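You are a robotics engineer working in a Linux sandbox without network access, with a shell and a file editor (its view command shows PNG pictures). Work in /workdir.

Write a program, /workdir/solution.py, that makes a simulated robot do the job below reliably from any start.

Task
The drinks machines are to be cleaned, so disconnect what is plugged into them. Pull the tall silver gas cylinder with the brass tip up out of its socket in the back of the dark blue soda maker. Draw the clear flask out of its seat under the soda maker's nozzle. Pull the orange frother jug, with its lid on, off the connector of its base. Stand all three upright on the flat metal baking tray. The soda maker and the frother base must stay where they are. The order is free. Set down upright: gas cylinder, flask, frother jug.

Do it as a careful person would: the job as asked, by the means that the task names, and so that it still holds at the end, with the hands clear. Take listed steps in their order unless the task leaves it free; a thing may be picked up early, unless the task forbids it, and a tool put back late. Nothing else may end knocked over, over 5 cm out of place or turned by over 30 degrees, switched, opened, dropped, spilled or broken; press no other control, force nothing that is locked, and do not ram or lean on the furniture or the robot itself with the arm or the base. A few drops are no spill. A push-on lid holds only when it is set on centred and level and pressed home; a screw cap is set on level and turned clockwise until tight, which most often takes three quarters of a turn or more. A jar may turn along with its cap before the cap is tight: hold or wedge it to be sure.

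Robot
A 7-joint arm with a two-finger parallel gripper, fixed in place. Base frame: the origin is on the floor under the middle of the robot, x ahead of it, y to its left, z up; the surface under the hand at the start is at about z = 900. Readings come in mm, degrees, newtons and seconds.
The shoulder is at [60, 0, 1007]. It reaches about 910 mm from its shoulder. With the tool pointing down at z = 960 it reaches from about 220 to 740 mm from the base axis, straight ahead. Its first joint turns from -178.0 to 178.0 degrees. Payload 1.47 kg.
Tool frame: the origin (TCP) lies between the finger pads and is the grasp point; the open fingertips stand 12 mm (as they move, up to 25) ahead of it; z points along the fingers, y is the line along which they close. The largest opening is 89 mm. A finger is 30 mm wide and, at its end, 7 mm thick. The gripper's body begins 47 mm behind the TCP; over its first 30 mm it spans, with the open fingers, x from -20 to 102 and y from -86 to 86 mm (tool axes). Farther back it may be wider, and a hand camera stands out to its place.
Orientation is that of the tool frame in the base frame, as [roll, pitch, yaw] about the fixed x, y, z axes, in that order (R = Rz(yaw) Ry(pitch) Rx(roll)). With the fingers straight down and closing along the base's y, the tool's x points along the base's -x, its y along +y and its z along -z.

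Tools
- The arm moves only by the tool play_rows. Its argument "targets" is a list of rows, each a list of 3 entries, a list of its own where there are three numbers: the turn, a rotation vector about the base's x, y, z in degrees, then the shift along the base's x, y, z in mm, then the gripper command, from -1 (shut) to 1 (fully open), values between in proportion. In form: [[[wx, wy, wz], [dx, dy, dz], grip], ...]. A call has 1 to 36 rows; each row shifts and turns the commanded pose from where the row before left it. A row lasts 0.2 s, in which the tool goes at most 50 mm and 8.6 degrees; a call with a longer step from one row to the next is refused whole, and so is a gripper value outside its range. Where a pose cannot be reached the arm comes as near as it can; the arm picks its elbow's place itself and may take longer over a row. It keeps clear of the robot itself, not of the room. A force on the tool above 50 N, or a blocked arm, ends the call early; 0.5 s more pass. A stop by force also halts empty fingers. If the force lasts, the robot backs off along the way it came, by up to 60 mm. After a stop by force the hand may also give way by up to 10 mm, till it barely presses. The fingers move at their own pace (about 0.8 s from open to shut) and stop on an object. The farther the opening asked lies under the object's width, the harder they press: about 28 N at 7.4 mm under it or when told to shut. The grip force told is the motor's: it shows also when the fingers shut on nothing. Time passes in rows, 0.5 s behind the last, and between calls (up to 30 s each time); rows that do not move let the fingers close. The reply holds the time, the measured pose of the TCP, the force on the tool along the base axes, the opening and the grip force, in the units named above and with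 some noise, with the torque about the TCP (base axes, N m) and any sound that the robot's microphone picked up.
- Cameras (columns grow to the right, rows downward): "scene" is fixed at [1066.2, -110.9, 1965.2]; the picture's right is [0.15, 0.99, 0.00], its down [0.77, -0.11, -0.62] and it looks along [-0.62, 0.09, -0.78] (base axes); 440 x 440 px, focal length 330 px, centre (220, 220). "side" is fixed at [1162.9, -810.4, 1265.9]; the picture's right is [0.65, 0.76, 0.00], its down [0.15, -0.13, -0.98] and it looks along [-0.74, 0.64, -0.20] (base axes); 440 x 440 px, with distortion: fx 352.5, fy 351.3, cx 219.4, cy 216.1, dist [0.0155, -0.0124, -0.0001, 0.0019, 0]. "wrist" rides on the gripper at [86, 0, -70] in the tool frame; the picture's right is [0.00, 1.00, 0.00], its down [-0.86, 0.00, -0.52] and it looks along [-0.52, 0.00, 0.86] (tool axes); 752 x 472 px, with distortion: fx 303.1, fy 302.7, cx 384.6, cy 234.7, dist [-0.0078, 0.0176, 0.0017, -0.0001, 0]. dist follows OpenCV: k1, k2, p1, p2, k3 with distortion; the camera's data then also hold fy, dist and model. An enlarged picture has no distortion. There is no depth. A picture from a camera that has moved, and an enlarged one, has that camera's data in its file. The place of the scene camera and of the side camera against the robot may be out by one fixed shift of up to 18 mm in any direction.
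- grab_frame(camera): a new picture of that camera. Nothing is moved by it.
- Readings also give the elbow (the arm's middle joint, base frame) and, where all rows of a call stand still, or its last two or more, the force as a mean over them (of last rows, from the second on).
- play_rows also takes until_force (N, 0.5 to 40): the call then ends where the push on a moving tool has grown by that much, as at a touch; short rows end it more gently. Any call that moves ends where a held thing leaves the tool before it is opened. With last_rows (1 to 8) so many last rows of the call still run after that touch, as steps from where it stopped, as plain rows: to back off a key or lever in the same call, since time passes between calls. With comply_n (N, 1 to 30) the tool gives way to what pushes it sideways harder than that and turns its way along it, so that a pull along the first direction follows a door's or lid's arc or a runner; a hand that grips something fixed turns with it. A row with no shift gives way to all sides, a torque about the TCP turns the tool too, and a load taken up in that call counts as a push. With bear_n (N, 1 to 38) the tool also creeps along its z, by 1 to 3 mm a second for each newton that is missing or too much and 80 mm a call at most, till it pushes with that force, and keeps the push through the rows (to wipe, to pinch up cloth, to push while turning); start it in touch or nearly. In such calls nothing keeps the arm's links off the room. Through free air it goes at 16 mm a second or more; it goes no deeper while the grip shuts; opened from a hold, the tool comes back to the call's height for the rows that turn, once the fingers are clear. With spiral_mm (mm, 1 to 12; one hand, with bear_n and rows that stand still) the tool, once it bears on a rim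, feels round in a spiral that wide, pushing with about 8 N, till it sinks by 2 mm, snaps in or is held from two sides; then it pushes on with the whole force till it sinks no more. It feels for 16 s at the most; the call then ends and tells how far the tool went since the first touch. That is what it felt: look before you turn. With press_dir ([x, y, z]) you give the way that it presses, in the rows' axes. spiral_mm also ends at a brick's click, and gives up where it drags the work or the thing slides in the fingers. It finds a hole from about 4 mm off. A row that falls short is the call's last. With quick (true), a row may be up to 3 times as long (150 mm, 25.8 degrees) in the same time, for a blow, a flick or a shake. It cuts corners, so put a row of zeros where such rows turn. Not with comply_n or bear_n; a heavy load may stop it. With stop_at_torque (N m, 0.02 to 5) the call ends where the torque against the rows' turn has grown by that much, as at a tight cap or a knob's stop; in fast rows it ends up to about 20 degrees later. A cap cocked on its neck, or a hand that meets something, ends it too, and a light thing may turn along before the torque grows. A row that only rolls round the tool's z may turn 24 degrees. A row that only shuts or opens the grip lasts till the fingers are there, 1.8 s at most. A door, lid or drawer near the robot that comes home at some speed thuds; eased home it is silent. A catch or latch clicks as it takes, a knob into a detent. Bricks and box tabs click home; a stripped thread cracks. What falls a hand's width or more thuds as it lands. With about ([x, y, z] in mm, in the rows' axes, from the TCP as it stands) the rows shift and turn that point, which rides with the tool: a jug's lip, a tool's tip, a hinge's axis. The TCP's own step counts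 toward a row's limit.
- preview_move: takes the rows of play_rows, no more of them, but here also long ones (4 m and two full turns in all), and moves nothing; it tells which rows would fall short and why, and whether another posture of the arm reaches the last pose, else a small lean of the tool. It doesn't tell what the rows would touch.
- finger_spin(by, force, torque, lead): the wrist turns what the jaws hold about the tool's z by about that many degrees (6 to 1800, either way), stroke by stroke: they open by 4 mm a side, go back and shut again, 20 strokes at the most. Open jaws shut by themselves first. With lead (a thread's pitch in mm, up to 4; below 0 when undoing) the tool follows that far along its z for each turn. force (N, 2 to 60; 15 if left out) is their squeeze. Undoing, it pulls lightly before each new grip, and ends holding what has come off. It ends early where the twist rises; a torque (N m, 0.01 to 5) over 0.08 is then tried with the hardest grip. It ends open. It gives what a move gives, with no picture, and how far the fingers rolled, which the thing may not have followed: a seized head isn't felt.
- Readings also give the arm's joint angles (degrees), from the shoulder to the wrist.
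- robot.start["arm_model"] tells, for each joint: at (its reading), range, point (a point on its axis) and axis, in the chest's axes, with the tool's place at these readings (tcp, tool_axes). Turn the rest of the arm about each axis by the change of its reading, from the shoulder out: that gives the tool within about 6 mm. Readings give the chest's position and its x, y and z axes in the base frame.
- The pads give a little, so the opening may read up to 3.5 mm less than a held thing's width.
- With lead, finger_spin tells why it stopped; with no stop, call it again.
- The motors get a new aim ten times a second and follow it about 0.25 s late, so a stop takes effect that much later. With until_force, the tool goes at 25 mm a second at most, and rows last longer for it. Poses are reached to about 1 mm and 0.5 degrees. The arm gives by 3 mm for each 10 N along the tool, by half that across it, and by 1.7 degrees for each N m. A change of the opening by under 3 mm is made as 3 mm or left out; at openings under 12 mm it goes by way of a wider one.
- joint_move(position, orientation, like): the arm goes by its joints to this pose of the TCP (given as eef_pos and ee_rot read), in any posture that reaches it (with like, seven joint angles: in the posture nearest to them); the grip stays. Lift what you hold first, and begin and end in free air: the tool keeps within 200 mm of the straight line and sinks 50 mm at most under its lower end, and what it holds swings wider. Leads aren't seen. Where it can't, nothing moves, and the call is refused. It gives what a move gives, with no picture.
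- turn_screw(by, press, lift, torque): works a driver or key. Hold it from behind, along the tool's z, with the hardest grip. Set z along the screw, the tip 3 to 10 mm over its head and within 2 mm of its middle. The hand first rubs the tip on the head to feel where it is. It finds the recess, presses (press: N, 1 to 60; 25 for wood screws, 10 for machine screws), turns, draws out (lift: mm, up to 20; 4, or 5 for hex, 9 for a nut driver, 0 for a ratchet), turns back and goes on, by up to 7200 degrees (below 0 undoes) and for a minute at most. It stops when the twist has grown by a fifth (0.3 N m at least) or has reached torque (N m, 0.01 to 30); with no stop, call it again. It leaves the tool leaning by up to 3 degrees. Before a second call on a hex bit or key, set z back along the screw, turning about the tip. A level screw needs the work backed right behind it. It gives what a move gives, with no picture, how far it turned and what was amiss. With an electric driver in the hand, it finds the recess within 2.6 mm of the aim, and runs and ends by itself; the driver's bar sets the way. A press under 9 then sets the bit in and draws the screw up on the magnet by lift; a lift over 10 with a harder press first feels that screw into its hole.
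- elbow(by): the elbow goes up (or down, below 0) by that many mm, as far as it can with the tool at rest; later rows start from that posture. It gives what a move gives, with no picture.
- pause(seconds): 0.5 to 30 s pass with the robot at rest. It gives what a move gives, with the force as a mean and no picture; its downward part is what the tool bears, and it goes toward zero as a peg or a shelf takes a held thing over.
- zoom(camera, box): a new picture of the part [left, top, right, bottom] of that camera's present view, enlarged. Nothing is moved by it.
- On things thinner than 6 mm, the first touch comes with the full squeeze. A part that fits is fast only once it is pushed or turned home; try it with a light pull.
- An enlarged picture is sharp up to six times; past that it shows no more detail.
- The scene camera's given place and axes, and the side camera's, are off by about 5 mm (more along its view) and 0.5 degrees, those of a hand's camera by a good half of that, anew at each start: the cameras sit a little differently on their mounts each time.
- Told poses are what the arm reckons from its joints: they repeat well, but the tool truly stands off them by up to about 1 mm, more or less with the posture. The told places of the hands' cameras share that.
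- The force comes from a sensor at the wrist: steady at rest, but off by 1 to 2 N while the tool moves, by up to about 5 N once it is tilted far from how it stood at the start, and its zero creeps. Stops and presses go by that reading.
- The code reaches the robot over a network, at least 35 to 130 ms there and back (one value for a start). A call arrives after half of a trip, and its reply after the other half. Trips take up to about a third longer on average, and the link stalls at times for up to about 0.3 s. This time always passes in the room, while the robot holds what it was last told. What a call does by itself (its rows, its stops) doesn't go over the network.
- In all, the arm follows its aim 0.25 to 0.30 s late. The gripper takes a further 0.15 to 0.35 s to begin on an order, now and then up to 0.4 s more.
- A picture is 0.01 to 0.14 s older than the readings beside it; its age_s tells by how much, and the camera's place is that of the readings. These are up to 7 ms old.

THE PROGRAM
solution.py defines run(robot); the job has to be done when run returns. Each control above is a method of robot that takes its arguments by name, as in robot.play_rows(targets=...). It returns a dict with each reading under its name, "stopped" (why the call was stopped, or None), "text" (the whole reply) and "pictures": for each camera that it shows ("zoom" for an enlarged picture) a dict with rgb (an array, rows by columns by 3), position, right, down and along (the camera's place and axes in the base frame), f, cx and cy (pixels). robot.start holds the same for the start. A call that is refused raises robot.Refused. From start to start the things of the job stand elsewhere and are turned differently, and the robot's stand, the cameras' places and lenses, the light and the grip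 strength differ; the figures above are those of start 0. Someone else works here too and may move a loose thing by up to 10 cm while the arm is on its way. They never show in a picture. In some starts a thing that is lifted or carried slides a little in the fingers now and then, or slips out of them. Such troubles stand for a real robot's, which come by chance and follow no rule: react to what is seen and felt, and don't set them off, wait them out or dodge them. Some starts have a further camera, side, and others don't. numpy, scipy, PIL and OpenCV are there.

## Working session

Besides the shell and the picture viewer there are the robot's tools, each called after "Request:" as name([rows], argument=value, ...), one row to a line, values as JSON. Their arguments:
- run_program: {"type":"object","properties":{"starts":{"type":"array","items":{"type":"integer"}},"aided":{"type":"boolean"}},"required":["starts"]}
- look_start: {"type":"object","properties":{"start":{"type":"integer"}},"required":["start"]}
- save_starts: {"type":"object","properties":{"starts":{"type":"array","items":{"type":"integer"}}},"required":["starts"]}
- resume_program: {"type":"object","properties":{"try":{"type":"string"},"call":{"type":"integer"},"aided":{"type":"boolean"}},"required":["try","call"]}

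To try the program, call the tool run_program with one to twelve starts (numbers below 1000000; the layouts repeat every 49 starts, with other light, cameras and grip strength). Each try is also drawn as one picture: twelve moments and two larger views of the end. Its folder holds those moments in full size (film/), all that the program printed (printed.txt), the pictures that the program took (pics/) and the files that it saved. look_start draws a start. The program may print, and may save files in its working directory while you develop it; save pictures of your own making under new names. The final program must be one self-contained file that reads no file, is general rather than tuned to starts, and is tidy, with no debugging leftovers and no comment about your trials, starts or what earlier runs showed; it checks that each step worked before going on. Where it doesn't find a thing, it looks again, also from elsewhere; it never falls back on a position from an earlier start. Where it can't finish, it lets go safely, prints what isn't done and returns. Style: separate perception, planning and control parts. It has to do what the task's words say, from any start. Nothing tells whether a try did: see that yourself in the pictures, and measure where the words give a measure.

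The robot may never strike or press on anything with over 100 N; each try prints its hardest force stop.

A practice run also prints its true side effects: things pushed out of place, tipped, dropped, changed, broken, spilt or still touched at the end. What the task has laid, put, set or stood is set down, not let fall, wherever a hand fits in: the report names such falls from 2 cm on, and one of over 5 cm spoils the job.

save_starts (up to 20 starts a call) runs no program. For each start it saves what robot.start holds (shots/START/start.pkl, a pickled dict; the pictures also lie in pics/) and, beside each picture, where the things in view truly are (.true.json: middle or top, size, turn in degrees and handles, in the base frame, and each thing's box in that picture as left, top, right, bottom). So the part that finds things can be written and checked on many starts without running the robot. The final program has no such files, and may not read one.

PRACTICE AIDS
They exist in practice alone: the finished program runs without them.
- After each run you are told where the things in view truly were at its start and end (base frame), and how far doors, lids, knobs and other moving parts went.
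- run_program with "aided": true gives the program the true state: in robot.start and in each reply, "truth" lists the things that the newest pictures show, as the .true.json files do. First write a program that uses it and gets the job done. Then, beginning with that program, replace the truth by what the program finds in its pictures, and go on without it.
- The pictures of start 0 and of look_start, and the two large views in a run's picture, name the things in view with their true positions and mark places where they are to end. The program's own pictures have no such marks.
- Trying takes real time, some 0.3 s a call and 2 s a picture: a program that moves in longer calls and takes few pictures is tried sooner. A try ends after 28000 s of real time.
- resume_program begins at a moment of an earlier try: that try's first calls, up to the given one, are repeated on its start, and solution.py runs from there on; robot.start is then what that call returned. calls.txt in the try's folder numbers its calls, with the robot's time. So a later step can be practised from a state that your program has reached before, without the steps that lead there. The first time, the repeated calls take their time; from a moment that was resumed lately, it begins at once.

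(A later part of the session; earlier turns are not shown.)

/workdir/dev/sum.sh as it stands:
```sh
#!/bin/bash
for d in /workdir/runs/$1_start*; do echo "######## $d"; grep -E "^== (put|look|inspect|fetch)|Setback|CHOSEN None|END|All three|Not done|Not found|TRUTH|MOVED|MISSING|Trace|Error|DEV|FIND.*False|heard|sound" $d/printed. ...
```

Request:
run_program(starts=[1,3,5,7,9,10], aided=true)

```text
start 1: the program ran to its end; ended at 343 s after 144 calls; force stops 0; side effects: none; picture: runs/019_start1/film.png
truly, at the start (base frame, mm): gas cylinder middle [381.0, 232.0, 1073.0], turned -12.0 degrees; baking tray middle [520.0, -458.0, 909.0], turned -90.0 degrees; soda flask middle [355.0, 112.0, 1028.0], turned -12.0 degrees; frother jug middle [510.0, 472.0, 987.0], turned 90.0 degrees; soda maker middle [366.0, 165.0, 1075.0], turned -12.0 degrees; milk frother base middle [527.0, 450.0, 915.0], turned 90.0 degrees; gas key middle [355.0, 112.0, 1228.0], slid to -0.0 (shut 0.0, open 3.0); soda maker head middle [356.0, 115.0, 1197.0], slid to 0.4 (shut 0.0, open 30.0); citrus press lever middle [422.0, -121.0, 1428.0], turned to -0.0 degrees (shut 0.0, open 105.0); citrus press ram middle [500.0, -170.0, 1209.0], slid to -0.0 (shut 0.0, open 85.0); lever citrus press middle [485.0, -170.0, 1095.0], turned 90.0 degrees; frother lid middle [510.0, 450.0, 1057.0], turned 90.0 degrees
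truly, at the end (base frame, mm): gas cylinder middle [452.0, -328.0, 1056.0], turned 108.0 degrees; baking tray middle [519.0, -458.0, 909.0], turned -90.0 degrees; soda flask middle [522.0, -397.0, 1011.0], turned -83.0 degrees; frother jug middle [503.0, -554.0, 966.0], turned 69.0 degrees; soda maker middle [366.0, 165.0, 1075.0], turned -12.0 degrees; milk frother base middle [527.0, 450.0, 915.0], turned 90.0 degrees; frother lid middle [495.0, -574.0, 1037.0], turned 69.0 degrees; dinner fork middle [460.0, -707.0, 901.0], turned -89.0 degrees; lever citrus press middle [485.0, -170.0, 1095.0], turned 90.0 degrees; citrus press ram middle [500.0, -170.0, 1209.0], slid to -0.0 (shut 0.0, open 85.0); dinner plate middle [500.0, -850.0, 910.0], turned 180.0 degrees
truly, parts that move: gas key slides from 0 (shut) to 3 (open) mm: -0 at the start, -0 to -0 on the way, -0 at the end; soda maker head slides from 0 (shut) to 30 (open) mm: 0.4 at the start, 0.3 to 0.4 on the way, 0.3 at the end; citrus press lever turns from 0 (shut) to 105 (open) degrees: -0 at the start, -0 to -0 on the way, -0 at the end; citrus press ram slides from 0 (shut) to 85 (open) mm: -0 at the start, -0 to -0 on the way, -0 at the end; frother key slides from 0 (shut) to 3 (open) mm: -0 at the start, -0 to -0 on the way, -0 at the end; egg boiler switch turns from -8 (shut) to 8 (open) degrees: -8 at the start, -8 to -8 on the way, -8 at the end; cutlery top drawer slides from 0 (shut) to 414 (open) mm: 0 at the start, 0 to 0 on the way, 0 at the end

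start 3: the program ran to its end; ended at 463 s after 180 calls; force stops 0; side effects: none; picture: runs/019_start3/film.png
truly, at the start (base frame, mm): gas cylinder middle [402.0, 347.0, 1073.0], turned 81.0 degrees; baking tray middle [520.0, -358.0, 909.0], turned -90.0 degrees; soda flask middle [524.0, 328.0, 1028.0], turned 81.0 degrees; frother jug middle [510.0, 572.0, 987.0], turned 90.0 degrees; soda maker middle [470.0, 336.0, 1075.0], turned 81.0 degrees; milk frother base middle [527.0, 550.0, 915.0], turned 90.0 degrees; citrus press lever middle [422.0, -21.0, 1428.0], turned to -0.0 degrees (shut 0.0, open 105.0); citrus press ram middle [500.0, -70.0, 1209.0], slid to -0.0 (shut 0.0, open 85.0); lever citrus press middle [485.0, -70.0, 1095.0], turned 90.0 degrees; gas key middle [524.0, 328.0, 1228.0], slid to -0.0 (shut 0.0, open 3.0); soda maker head middle [520.0, 328.0, 1197.0], slid to 0.4 (shut 0.0, open 30.0)
truly, at the end (base frame, mm): gas cylinder middle [555.0, -324.0, 1056.0], turned 82.0 degrees; baking tray middle [520.0, -358.0, 909.0], turned -90.0 degrees; soda flask middle [460.0, -231.0, 1011.0], turned 10.0 degrees; frother jug middle [481.0, -455.0, 966.0], turned 127.0 degrees; soda maker middle [470.0, 336.0, 1075.0], turned 81.0 degrees; milk frother base middle [527.0, 550.0, 915.0], turned 90.0 degrees; frother lid middle [494.0, -473.0, 1037.0], turned 126.0 degrees; citrus press ram middle [500.0, -70.0, 1209.0], slid to -0.0 (shut 0.0, open 85.0); lever citrus press middle [485.0, -70.0, 1095.0], turned 90.0 degrees; dinner fork middle [460.0, -607.0, 901.0], turned -89.0 degrees; citrus press lever middle [422.0, -21.0, 1428.0], turned to -0.0 degrees (shut 0.0, open 105.0)
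truly, parts that move: citrus press lever turns from 0 (shut) to 105 (open) degrees: -0 at the start, -0 to -0 on the way, -0 at the end; citrus press ram slides from 0 (shut) to 85 (open) mm: -0 at the start, -0 to -0 on the way, -0 at the end; gas key slides from 0 (shut) to 3 (open) mm: -0 at the start, -0 to -0 on the way, -0 at the end; soda maker head slides from 0 (shut) to 30 (open) mm: 0.4 at the start, 0.2 to 0.4 on the way, 0.2 at the end; frother key slides from 0 (shut) to 3 (open) mm: -0 at the start, -0 to -0 on the way, -0 at the end; egg boiler switch turns from -8 (shut) to 8 (open) degrees: -8 at the start, -8 to -8 on the way, -8 at the end; spinner crank turns from 0 (shut) to 360 (open) degrees: 0 at the start, 0 to 0 on the way, 0 at the end; spinner basket turns from 0 (shut) to 360 (open) degrees: 0 at the start, 0 to 0 on the way, 0 at the end

start 5: the program ran to its end; ended at 300 s after 130 calls; force stops 0; side effects: none; picture: runs/019_start5/film.png
truly, at the start (base frame, mm): gas cylinder middle [537.0, 356.0, 1073.0], turned -84.0 degrees; baking tray middle [570.0, -408.0, 909.0], turned -90.0 degrees; soda flask middle [414.0, 342.0, 1028.0], turned -84.0 degrees; frother jug middle [560.0, 522.0, 987.0], turned 90.0 degrees; soda maker middle [468.0, 348.0, 1075.0], turned -84.0 degrees; milk frother base middle [577.0, 500.0, 915.0], turned 90.0 degrees; citrus press lever middle [472.0, -71.0, 1428.0], turned to -0.0 degrees (shut 0.0, open 105.0); citrus press ram middle [550.0, -120.0, 1209.0], slid to -0.0 (shut 0.0, open 85.0); gas key middle [414.0, 342.0, 1228.0], slid to -0.0 (shut 0.0, open 3.0); lever citrus press middle [535.0, -120.0, 1095.0], turned 90.0 degrees; soda maker head middle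 [418.0, 342.0, 1197.0], slid to 0.4 (shut 0.0, open 30.0); lettuce heart leaf middle [640.0, 85.0, 911.0], turned 90.0 degrees
truly, at the end (base frame, mm): gas cylinder middle [577.0, -376.0, 1056.0], turned 153.0 degrees; baking tray middle [570.0, -408.0, 909.0], turned -90.0 degrees; soda flask middle [550.0, -551.0, 1011.0], turned -140.0 degrees; frother jug middle [507.0, 642.0, 962.0], turned 135.0 degrees; soda maker middle [469.0, 348.0, 1075.0], turned -83.0 degrees; milk frother base middle [577.0, 500.0, 915.0], turned 90.0 degrees; lever citrus press middle [535.0, -120.0, 1095.0], turned 90.0 degrees; citrus press ram middle [550.0, -120.0, 1209.0], slid to -0.0 (shut 0.0, open 85.0); dinner fork middle [510.0, -657.0, 901.0], turned -89.0 degrees; citrus press lever middle [472.0, -71.0, 1428.0], turned to -0.0 degrees (shut 0.0, open 105.0)
truly, parts that move: citrus press lever turns from 0 (shut) to 105 (open) degrees: -0 at the start, -0 to -0 on the way, -0 at the end; citrus press ram slides from 0 (shut) to 85 (open) mm: -0 at the start, -0 to -0 on the way, -0 at the end; gas key slides from 0 (shut) to 3 (open) mm: -0 at the start, -0 to -0 on the way, -0 at the end; soda maker head slides from 0 (shut) to 30 (open) mm: 0.4 at the start, 0.2 to 0.4 on the way, 0.2 at the end; frother key slides from 0 (shut) to 3 (open) mm: -0 at the start, -0 to -0 on the way, -0 at the end; egg boiler switch turns from -8 (shut) to 8 (open) degrees: -8 at the start, -8 to -8 on the way, -8 at the end; cutlery top drawer slides from 0 (shut) to 414 (open) mm: 0 at the start, 0 to 0 on the way, 0 at the end; spinner basket turns from 0 (shut) to 360 (open) degrees: 0 at the start, 0 to 0 on the way, 0 at the end

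start 7: the program ran to its end; ended at 357 s after 141 calls; force stops 0; side effects: none; picture: runs/019_start7/film.png
truly, at the start (base frame, mm): gas cylinder middle [331.0, 331.0, 1073.0], turned -4.0 degrees; baking tray middle [470.0, -408.0, 909.0], turned -90.0 degrees; soda flask middle [322.0, 208.0, 1028.0], turned -4.0 degrees; frother jug middle [460.0, 522.0, 987.0], turned 90.0 degrees; soda maker middle [326.0, 262.0, 1075.0], turned -4.0 degrees; milk frother base middle [477.0, 500.0, 915.0], turned 90.0 degrees; citrus press ram middle [450.0, -120.0, 1209.0], slid to -0.0 (shut 0.0, open 85.0); lever citrus press middle [435.0, -120.0, 1095.0], turned 90.0 degrees; citrus press lever middle [372.0, -71.0, 1428.0], turned to -0.0 degrees (shut 0.0, open 105.0); gas key middle [322.0, 208.0, 1228.0], slid to -0.0 (shut 0.0, open 3.0); soda maker head middle [322.0, 211.0, 1197.0], slid to 0.4 (shut 0.0, open 30.0)
truly, at the end (base frame, mm): gas cylinder middle [402.0, -276.0, 1056.0], turned 109.0 degrees; baking tray middle [470.0, -408.0, 909.0], turned -90.0 degrees; soda flask middle [470.0, -346.0, 1011.0], turned -74.0 degrees; frother jug middle [453.0, -500.0, 966.0], turned 68.0 degrees; soda maker middle [326.0, 262.0, 1075.0], turned -4.0 degrees; milk frother base middle [477.0, 500.0, 915.0], turned 90.0 degrees; frother lid middle [444.0, -520.0, 1037.0], turned 68.0 degrees; citrus press ram middle [450.0, -120.0, 1209.0], slid to -0.0 (shut 0.0, open 85.0); lever citrus press middle [435.0, -120.0, 1095.0], turned 90.0 degrees; dinner fork middle [410.0, -657.0, 901.0], turned -89.0 degrees; citrus press lever middle [372.0, -71.0, 1428.0], turned to -0.0 degrees (shut 0.0, open 105.0)
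truly, parts that move: citrus press ram slides from 0 (shut) to 85 (open) mm: -0 at the start, -0 to -0 on the way, -0 at the end; citrus press lever turns from 0 (shut) to 105 (open) degrees: -0 at the start, -0 to -0 on the way, -0 at the end; gas key slides from 0 (shut) to 3 (open) mm: -0 at the start, -0 to -0 on the way, -0 at the end; soda maker head slides from 0 (shut) to 30 (open) mm: 0.4 at the start, 0.3 to 0.4 on the way, 0.3 at the end; spinner basket turns from 0 (shut) to 360 (open) degrees: 0 at the start, 0 to 0 on the way, 0 at the end; frother key slides from 0 (shut) to 3 (open) mm: -0 at the start, -0 to -0 on the way, -0 at the end; mill crank turns from 0 (shut) to 360 (open) degrees: -0 at the start, -0 to -0 on the way, -0 at the end; nutcracker lever turns from -65 (shut) to 10 (open) degrees: -65 at the start, -65 to -65 on the way, -65 at the end

start 9: the program ran to its end; ended at 493 s after 193 calls; force stops 0; side effects: none; picture: runs/019_start9/film.png
truly, at the start (base frame, mm): gas cylinder middle [459.0, 257.0, 1073.0], turned -92.0 degrees; baking tray middle [520.0, -408.0, 909.0], turned -90.0 degrees; soda flask middle [336.0, 262.0, 1028.0], turned -92.0 degrees; frother jug middle [510.0, 522.0, 987.0], turned 90.0 degrees; soda maker middle [390.0, 260.0, 1075.0], turned -92.0 degrees; milk frother base middle [527.0, 500.0, 915.0], turned 90.0 degrees; citrus press ram middle [500.0, -120.0, 1209.0], slid to -0.0 (shut 0.0, open 85.0); lever citrus press middle [485.0, -120.0, 1095.0], turned 90.0 degrees; citrus press lever middle [422.0, -71.0, 1428.0], turned to -0.0 degrees (shut 0.0, open 105.0)
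truly, at the end (base frame, mm): gas cylinder middle [454.0, -266.0, 1057.0], turned -175.0 degrees; baking tray middle [520.0, -408.0, 909.0], turned -90.0 degrees; soda flask middle [561.0, -314.0, 1011.0], turned -74.0 degrees; frother jug middle [522.0, -497.0, 966.0], turned 91.0 degrees; soda maker middle [390.0, 260.0, 1075.0], turned -92.0 degrees; milk frother base middle [527.0, 500.0, 915.0], turned 90.0 degrees; frother lid middle [523.0, -519.0, 1037.0], turned 103.0 degrees; dinner fork middle [460.0, -657.0, 901.0], turned -89.0 degrees; lever citrus press middle [485.0, -120.0, 1095.0], turned 90.0 degrees; dinner plate middle [500.0, -800.0, 910.0], turned 180.0 degrees; citrus press ram middle [500.0, -120.0, 1209.0], slid to -0.0 (shut 0.0, open 85.0)
truly, parts that move: citrus press ram slides from 0 (shut) to 85 (open) mm: -0 at the start, -0 to -0 on the way, -0 at the end; citrus press lever turns from 0 (shut) to 105 (open) degrees: -0 at the start, -0 to -0 on the way, -0 at the end; gas key slides from 0 (shut) to 3 (open) mm: -0 at the start, -0 to -0 on the way, -0 at the end; soda maker head slides from 0 (shut) to 30 (open) mm: 0.4 at the start, 0.2 to 0.4 on the way, 0.2 at the end; frother key slides from 0 (shut) to 3 (open) mm: -0 at the start, -0 to -0 on the way, -0 at the end; egg boiler switch turns from -8 (shut) to 8 (open) degrees: -8 at the start, -8 to -8 on the way, -8 at the end; cutlery top drawer slides from 0 (shut) to 414 (open) mm: 0 at the start, 0 to 0 on the way, 0 at the end; spinner basket turns from 0 (shut) to 360 (open) degrees: 0 at the start, 0 to 0 on the way, 0 at the end

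start 10: the program ran to its end; ended at 328 s after 134 calls; force stops 0; side effects: none; picture: runs/019_start10/film.png
truly, at the start (base frame, mm): gas cylinder middle [500.0, 376.0, 1073.0], turned 64.0 degrees; baking tray middle [570.0, -358.0, 909.0], turned -90.0 degrees; soda flask middle [611.0, 323.0, 1028.0], turned 64.0 degrees; frother jug middle [560.0, 572.0, 987.0], turned 90.0 degrees; soda maker middle [562.0, 346.0, 1075.0], turned 64.0 degrees; milk frother base middle [577.0, 550.0, 915.0], turned 90.0 degrees; soda maker head middle [608.0, 324.0, 1197.0], slid to 0.4 (shut 0.0, open 30.0); gas key middle [611.0, 323.0, 1228.0], slid to -0.0 (shut 0.0, open 3.0); frother lid middle [560.0, 550.0, 1057.0], turned 90.0 degrees; citrus press ram middle [550.0, -70.0, 1209.0], slid to -0.0 (shut 0.0, open 85.0); lever citrus press middle [535.0, -70.0, 1095.0], turned 90.0 degrees; citrus press lever middle [472.0, -21.0, 1428.0], turned to -0.0 degrees (shut 0.0, open 105.0); lettuce heart leaf middle [640.0, 135.0, 911.0], turned 90.0 degrees; salad plate middle [670.0, 135.0, 910.0], turned 90.0 degrees; lettuce heart leaf middle [700.0, 135.0, 912.0], turned 90.0 degrees
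truly, at the end (base frame, mm): gas cylinder middle [501.0, -230.0, 1056.0], turned 94.0 degrees; baking tray middle [569.0, -358.0, 909.0], turned -90.0 degrees; soda flask middle [602.0, -297.0, 1011.0], turned 15.0 degrees; frother jug middle [550.0, -453.0, 966.0], turned 79.0 degrees; soda maker middle [562.0, 346.0, 1075.0], turned 64.0 degrees; milk frother base middle [577.0, 550.0, 915.0], turned 90.0 degrees; frother lid middle [546.0, -475.0, 1037.0], turned 79.0 degrees; dinner fork middle [510.0, -607.0, 901.0], turned -89.0 degrees; citrus press ram middle [550.0, -70.0, 1209.0], slid to -0.0 (shut 0.0, open 85.0); lever citrus press middle [535.0, -70.0, 1095.0], turned 90.0 degrees
truly, parts that move: soda maker head slides from 0 (shut) to 30 (open) mm: 0.4 at the start, 0.3 to 0.4 on the way, 0.3 at the end; gas key slides from 0 (shut) to 3 (open) mm: -0 at the start, -0 to -0 on the way, -0 at the end; citrus press ram slides from 0 (shut) to 85 (open) mm: -0 at the start, -0 to -0 on the way, -0 at the end; citrus press lever turns from 0 (shut) to 105 (open) degrees: -0 at the start, -0 to -0 on the way, -0 at the end; frother key slides from 0 (shut) to 3 (open) mm: -0 at the start, -0 to -0 on the way, -0 at the end; egg boiler switch turns from -8 (shut) to 8 (open) degrees: -8 at the start, -8 to -8 on the way, -8 at the end; spinner basket turns from 0 (shut) to 360 (open) degrees: 0 at the start, 0 to 0 on the way, 0 at the end; spinner crank turns from 0 (shut) to 360 (open) degrees: 0 at the start, 0 to 0 on the way, 0 at the end
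```

```bash
cd /workdir; dev/sum.sh 019 130
```

```text
######## /workdir/runs/019_start1
i:tray;i:frother base;i:frother base;F:frother jug;i:soda maker;F:flask;   DEV 13mm part1.0 dq [3, -1, 0, 0, -2, 0, 2] q0 [84.1, -79.2, -22.4, 114.1, -25.4, 88.7, -7.9] mv [0.0, 0.0, 0.0, 0.0, 0.0, 0.0,;   DEV 9mm part1.0 dq [1, -1, 0, 0, -2, -1, 2] q0 [36.2, -91.9, -57.1, 155.0, 10.6, 64.2, -67.7] mv [0.0, 0.0, 0.0, 0.0, 0.0, 0.0,;F:gas cylinder;i:tray;All three things stand on the tray.;END 853s;
 [ 19. -59. -25.] tilt 0 yaw 94; [ 5. -2. -6.] tilt 0 yaw -91; [  6.  -1. -44.] tilt 1 yaw 65;
######## /workdir/runs/019_start10
i:tray;i:frother base;F:frother jug;   DEV 10mm part1.0 dq [4, 0, -6, 0, 4, -1, -2] q0 [47.3, -5.8, 15.8, 99.1, -58.0, 47.1, 4.6] mv [105.2, 157.1, -167.8, 49.7, 30.4;   DEV 17mm part1.0 dq [-1, 3, -2, 0, 2, -3, 0] q0 [72.3, -91.1, -58.9, 106.3, -90.2, 62.8, 8.7] mv [-0.4, -0.1, -106.3, 0.1, -0.1;F:flask;   DEV 15mm part1.0 dq [3, -1, 0, 0, -3, -1, 2] q0 [85.1, -67.9, -10.0, 99.8, -1.4, 82.8, -15.4] mv [0.0, 0.0, 0.0, 0.0, 0.0, 0.0,;F:gas cylinder;   DEV 19mm part1.0 dq [-5, 2, -2, 1, 9, -2, -4] q0 [59.3, -25.0, -30.0, 59.2, 38.1, 47.5, 27.6] mv [0.0, 0.0, 0.0, 0.0, 0.0, 0.0,;   DEV 10mm part1.0 dq [2, -1, 0, 0, -1, 2, 0] q0 [85.7, -88.8, -29.8, 118.7, -106.1, 82.9, 35.1] mv [0.0, 0.0, 0.0, 0.0, 0.0, 0.0;i:tray;All three things stand on the tray.;END 829s;
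 [ 10. -60. -20.] tilt 1 yaw 92; [  6.   0. -95.] tilt 0 yaw -10; [  3.   0. -43.] tilt 0 yaw 99;
######## /workdir/runs/019_start3
i:tray;i:frother base;i:frother base;F:frother jug;   DEV 7mm part1.0 dq [-5, -1, 4, 0, 2, -1, -1] q0 [59.6, 49.8, 29.7, 37.6, -77.2, 85.8, 79.6] mv [-177.8, -109.0, 217.4, 0.1, -0.;F:flask;   DEV 10mm part1.0 dq [-2, -2, 4, 0, -3, -2, 1] q0 [29.0, 33.2, -38.9, 64.6, 63.3, 128.3, 74.9] mv [0.0, 0.0, 0.0, 0.0, 0.0, 0.0,;== put_back;Setback: stopped in row 3: the force on the tool changed by as much as was asked.;i:soda maker;i:soda maker;   DEV 10mm part1.0 dq [1, 2, -3, 0, 1, 0, -2] q0 [89.4, 31.9, -103.7, 67.4, 8.3, 140.4, 103.0] mv [0.0, 0.0, 0.0, 0.0, 0.0, 0.0,;   DEV 10mm part1.0 dq [-3, 2, 1, 0, 2, -2, -1] q0 [93.7, 15.7, -87.9, 67.9, -0.5, 139.2, 121.3] mv [-3.6, 261.8, 48.4, -17.1, -25;F:flask;   DEV 20mm part1.0 dq [10, -3, -6, 0, -3, 3, 1] q0 [146.8, -21.7, -50.7, 90.8, -69.2, 108.4, 88.6] mv [0.0, 0.0, 0.0, 0.0, 0.0, 0;Setback: the planned way is no longer free.;F:gas cylinder;   DEV 12mm part1.0 dq [2, -1, 1, 0, -2, 2, 0] q0 [95.2, -91.5, -21.3, 122.5, -116.6, 109.6, 39.6] mv [0.0, 0.0, 0.0, 0.0, 0.0, 0.;   DEV 8mm part1.0 dq [-1, 1, -1, 0, 1, -2, 0] q0 [64.7, -98.2, -66.1, 124.8, -105.5, 49.7, 22.2] mv [-37.3, 6.2, 16.3, -0.1, -0.2;F:flask;   DEV 6mm part1.0 dq [-1, 0, 2, -2, -1, 0, 1] q0 [87.0, -14.3, -38.0, 81.9, 20.4, 139.7, 59.4] mv [386.8, 4.8, -180.7, 2.2, 8.4,;   DEV 9mm part1.0 dq [1, -2, 1, 0, -2, 0, 2] q0 [88.5, -56.2, -45.9, 45.2, 6.7, 120.7, 141.2] mv [147.7, -81.4, -220.9, -0.2, -0.;i:tray;All three things stand on the tray.;END 1138s;
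 [ 16. -60. -25.] tilt 3 yaw 92; [  5.   1. -52.] tilt 0 yaw 92; [ 16.   0. -15.] tilt 2 yaw -36;
######## /workdir/runs/019_start5
i:tray;i:frother base;i:frother base;F:frother jug;   TRUTH frother jug [486.0, 655.0, 966.0] 112.0 -> [507.0, 642.0, 962.0] 135.0 tilt 0;Setback: the frother jug slipped out of the fingers.;== look_around;i:frother jug;F:frother jug;  CHOSEN None 0s;Setback: no way found to bring the frother jug to the tray.;F:flask;   DEV 6mm part1.0 dq [4, 0, -4, 0, 0, 0, 0] q0 [84.9, -7.2, -0.1, 138.0, -83.5, 82.2, 129.8] mv [-72.3, -21.6, 106.1, 0.4, -0.0,;F:gas cylinder;   DEV 11mm part1.0 dq [5, -1, -1, -1, -4, -1, 1] q0 [54.5, 16.8, -24.5, 54.7, 62.9, 32.7, 128.8] mv [-214.3, -328.3, 144.4, 0.2,;F:frother jug;  CHOSEN None 0s;Setback: no way found to bring the frother jug to the tray.;F:frother jug;  CHOSEN None 0s;Setback: no way found to bring the frother jug to the tray.;F:frother jug;  CHOSEN None 0s;Setback: no way found to bring the frother jug to the tray.;F:frother jug;  CHOSEN None 0s;Setback: no way found to bring the frother jug to the tray.;i:tray;Not done: frother jug not stood on the tray.;END 880s;
 [ 13.  -1. -19.] tilt 12 yaw -73; [  9.   1. -89.] tilt 2 yaw 152;
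######## /workdir/runs/019_start7
i:frother base;i:frother base;F:frother jug;i:soda maker;i:soda maker;i:soda maker;F:flask;F:gas cylinder;   DEV 8mm part1.0 dq [3, -1, -1, 0, -2, -1, 1] q0 [79.3, -69.9, -5.5, 76.3, 113.8, -6.5, 36.6] mv [-81.2, 654.8, -75.3, -55.6, -3;   DEV 9mm part1.0 dq [2, 0, 2, 0, -3, 1, 1] q0 [74.1, 7.0, -23.1, 50.4, -29.3, 63.0, 29.1] mv [-237.2, -591.3, 9.2, 0.2, -0.3, 11;   DEV 15mm part1.0 dq [2, -2, 2, 0, -3, 1, 2] q0 [87.2, -103.3, -22.9, 93.3, -52.1, 102.2, -24.0] mv [0.0, 0.0, 0.0, 0.0, 0.0, 0.;i:tray;All three things stand on the tray.;END 900s;
 [ 16. -60. -22.] tilt 2 yaw 95; [ 3. -1. -6.] tilt 0 yaw -50; [  4.  -1. -49.] tilt 0 yaw 63;
######## /workdir/runs/019_start9
i:frother base;   DEV 7mm part1.0 dq [-1, -2, -1, -1, 2, -1, -1] q0 [-46.1, -17.3, 48.8, 63.0, -79.0, 153.1, 30.3] mv [163.5, 136.9, -26.7, -37.3;i:frother base;F:frother jug;   DEV 6mm part1.0 dq [-1, -1, -2, 1, 3, -1, -1] q0 [-94.9, 25.0, 136.5, 68.0, 32.1, 97.1, -48.3] mv [-227.3, -813.4, -157.6, 0.1,;   DEV 6mm part1.0 dq [1, 1, 1, 0, -2, 1, 1] q0 [-143.4, 61.9, 119.6, 53.8, -32.9, 90.1, -42.3] mv [365.9, 165.6, -133.5, -0.3, 0.;i:soda maker;i:soda maker;F:flask;   DEV 9mm part1.0 dq [-2, -1, 1, 0, 1, 0, -1] q0 [-60.4, 29.0, 151.4, 114.1, 17.7, 104.6, 56.2] mv [0.0, 0.0, 0.0, 0.0, 0.0, 0.0,;   DEV 15mm part1.0 dq [10, 1, -9, 0, -1, 2, 1] q0 [-32.1, 41.5, 136.4, 115.0, 6.1, 100.7, 72.0] mv [287.6, 9.0, -96.0, 12.7, -117;   DEV 8mm part1.0 dq [5, 0, -5, 0, 0, 1, 0] q0 [-46.3, -5.6, 142.7, 123.9, -61.7, 102.6, 133.3] mv [5.0, 7.7, 197.8, -0.1, -0.2,;   DEV 35mm part1.0 dq [-10, 5, 23, -1, -17, 6, 4] q0 [38.7, 31.6, 73.2, 46.4, -76.0, 48.2, 35.9] mv [0.0, 0.0, 0.0, 0.0, 0.0, 0.0;Setback: the planned way is no longer free.;   DEV 14mm part1.0 dq [9, 0, -10, 0, 1, 0, 0] q0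 [42.3, 26.9, 58.5, 47.2, -63.3, 43.4, 34.2] mv [257.6, -398.4, 107.9, -0.0, 0.0,;   DEV 11mm part1.0 dq [-6, 1, 5, 0, 0, 1, 1] q0 [-30.7, 2.3, -22.6, 54.1, 38.3, 51.5, -30.5] mv [81.2, 64.7, -416.6, 0.1, -0.0, 2;F:gas cylinder;   DEV 10mm part1.0 dq [2, -2, 0, 0, -4, -2, -2] q0 [-17.2, -11.0, -32.2, 137.5, 108.3, 47.1, -133.8] mv [-316.1, 205.2, 433.7, -3;== put_back;Setback: the gas cylinder hasn't come off its seat.;i:soda maker;i:soda maker;   DEV 10mm part1.0 dq [4, -1, -1, 0, -2, 1, 2] q0 [104.7, 4.8, -61.0, 53.5, 1.3, 122.6, -114.0] mv [-18.7, -69.9, 12.8, 0.0, -3.0;F:gas cylinder;   DEV 25mm part1.0 dq [13, -3, -6, 0, -5, 1, 4] q0 [120.5, -24.7, -42.0, 68.3, -26.2, 123.9, -140.4] mv [0.0, 0.0, 0.0, 0.0, 0.0,;Setback: the planned way is no longer free.;F:gas cylinder;   DEV 6mm part1.0 dq [-1, -1, 4, 0, -2, -1, 1] q0 [105.3, -20.2, -37.1, 69.1, -19.4, 121.0, -146.5] mv [100.9, -121.3, -79.8, -23;   DEV 8mm part1.0 dq [1, -1, 1, 0, 0, -1, 2] q0 [73.1, -7.6, -17.5, 68.2, 49.6, 73.7, -48.1] mv [-53.6, -660.0, -200.0, 0.2, -0.0;i:tray;All three things stand on the tray.;END 1228s;
 [ 20. -58. -24.] tilt 9 yaw 100; [  8.  -0. -19.] tilt 3 yaw -72; [  6.   1. -54.] tilt 3 yaw 117;
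```

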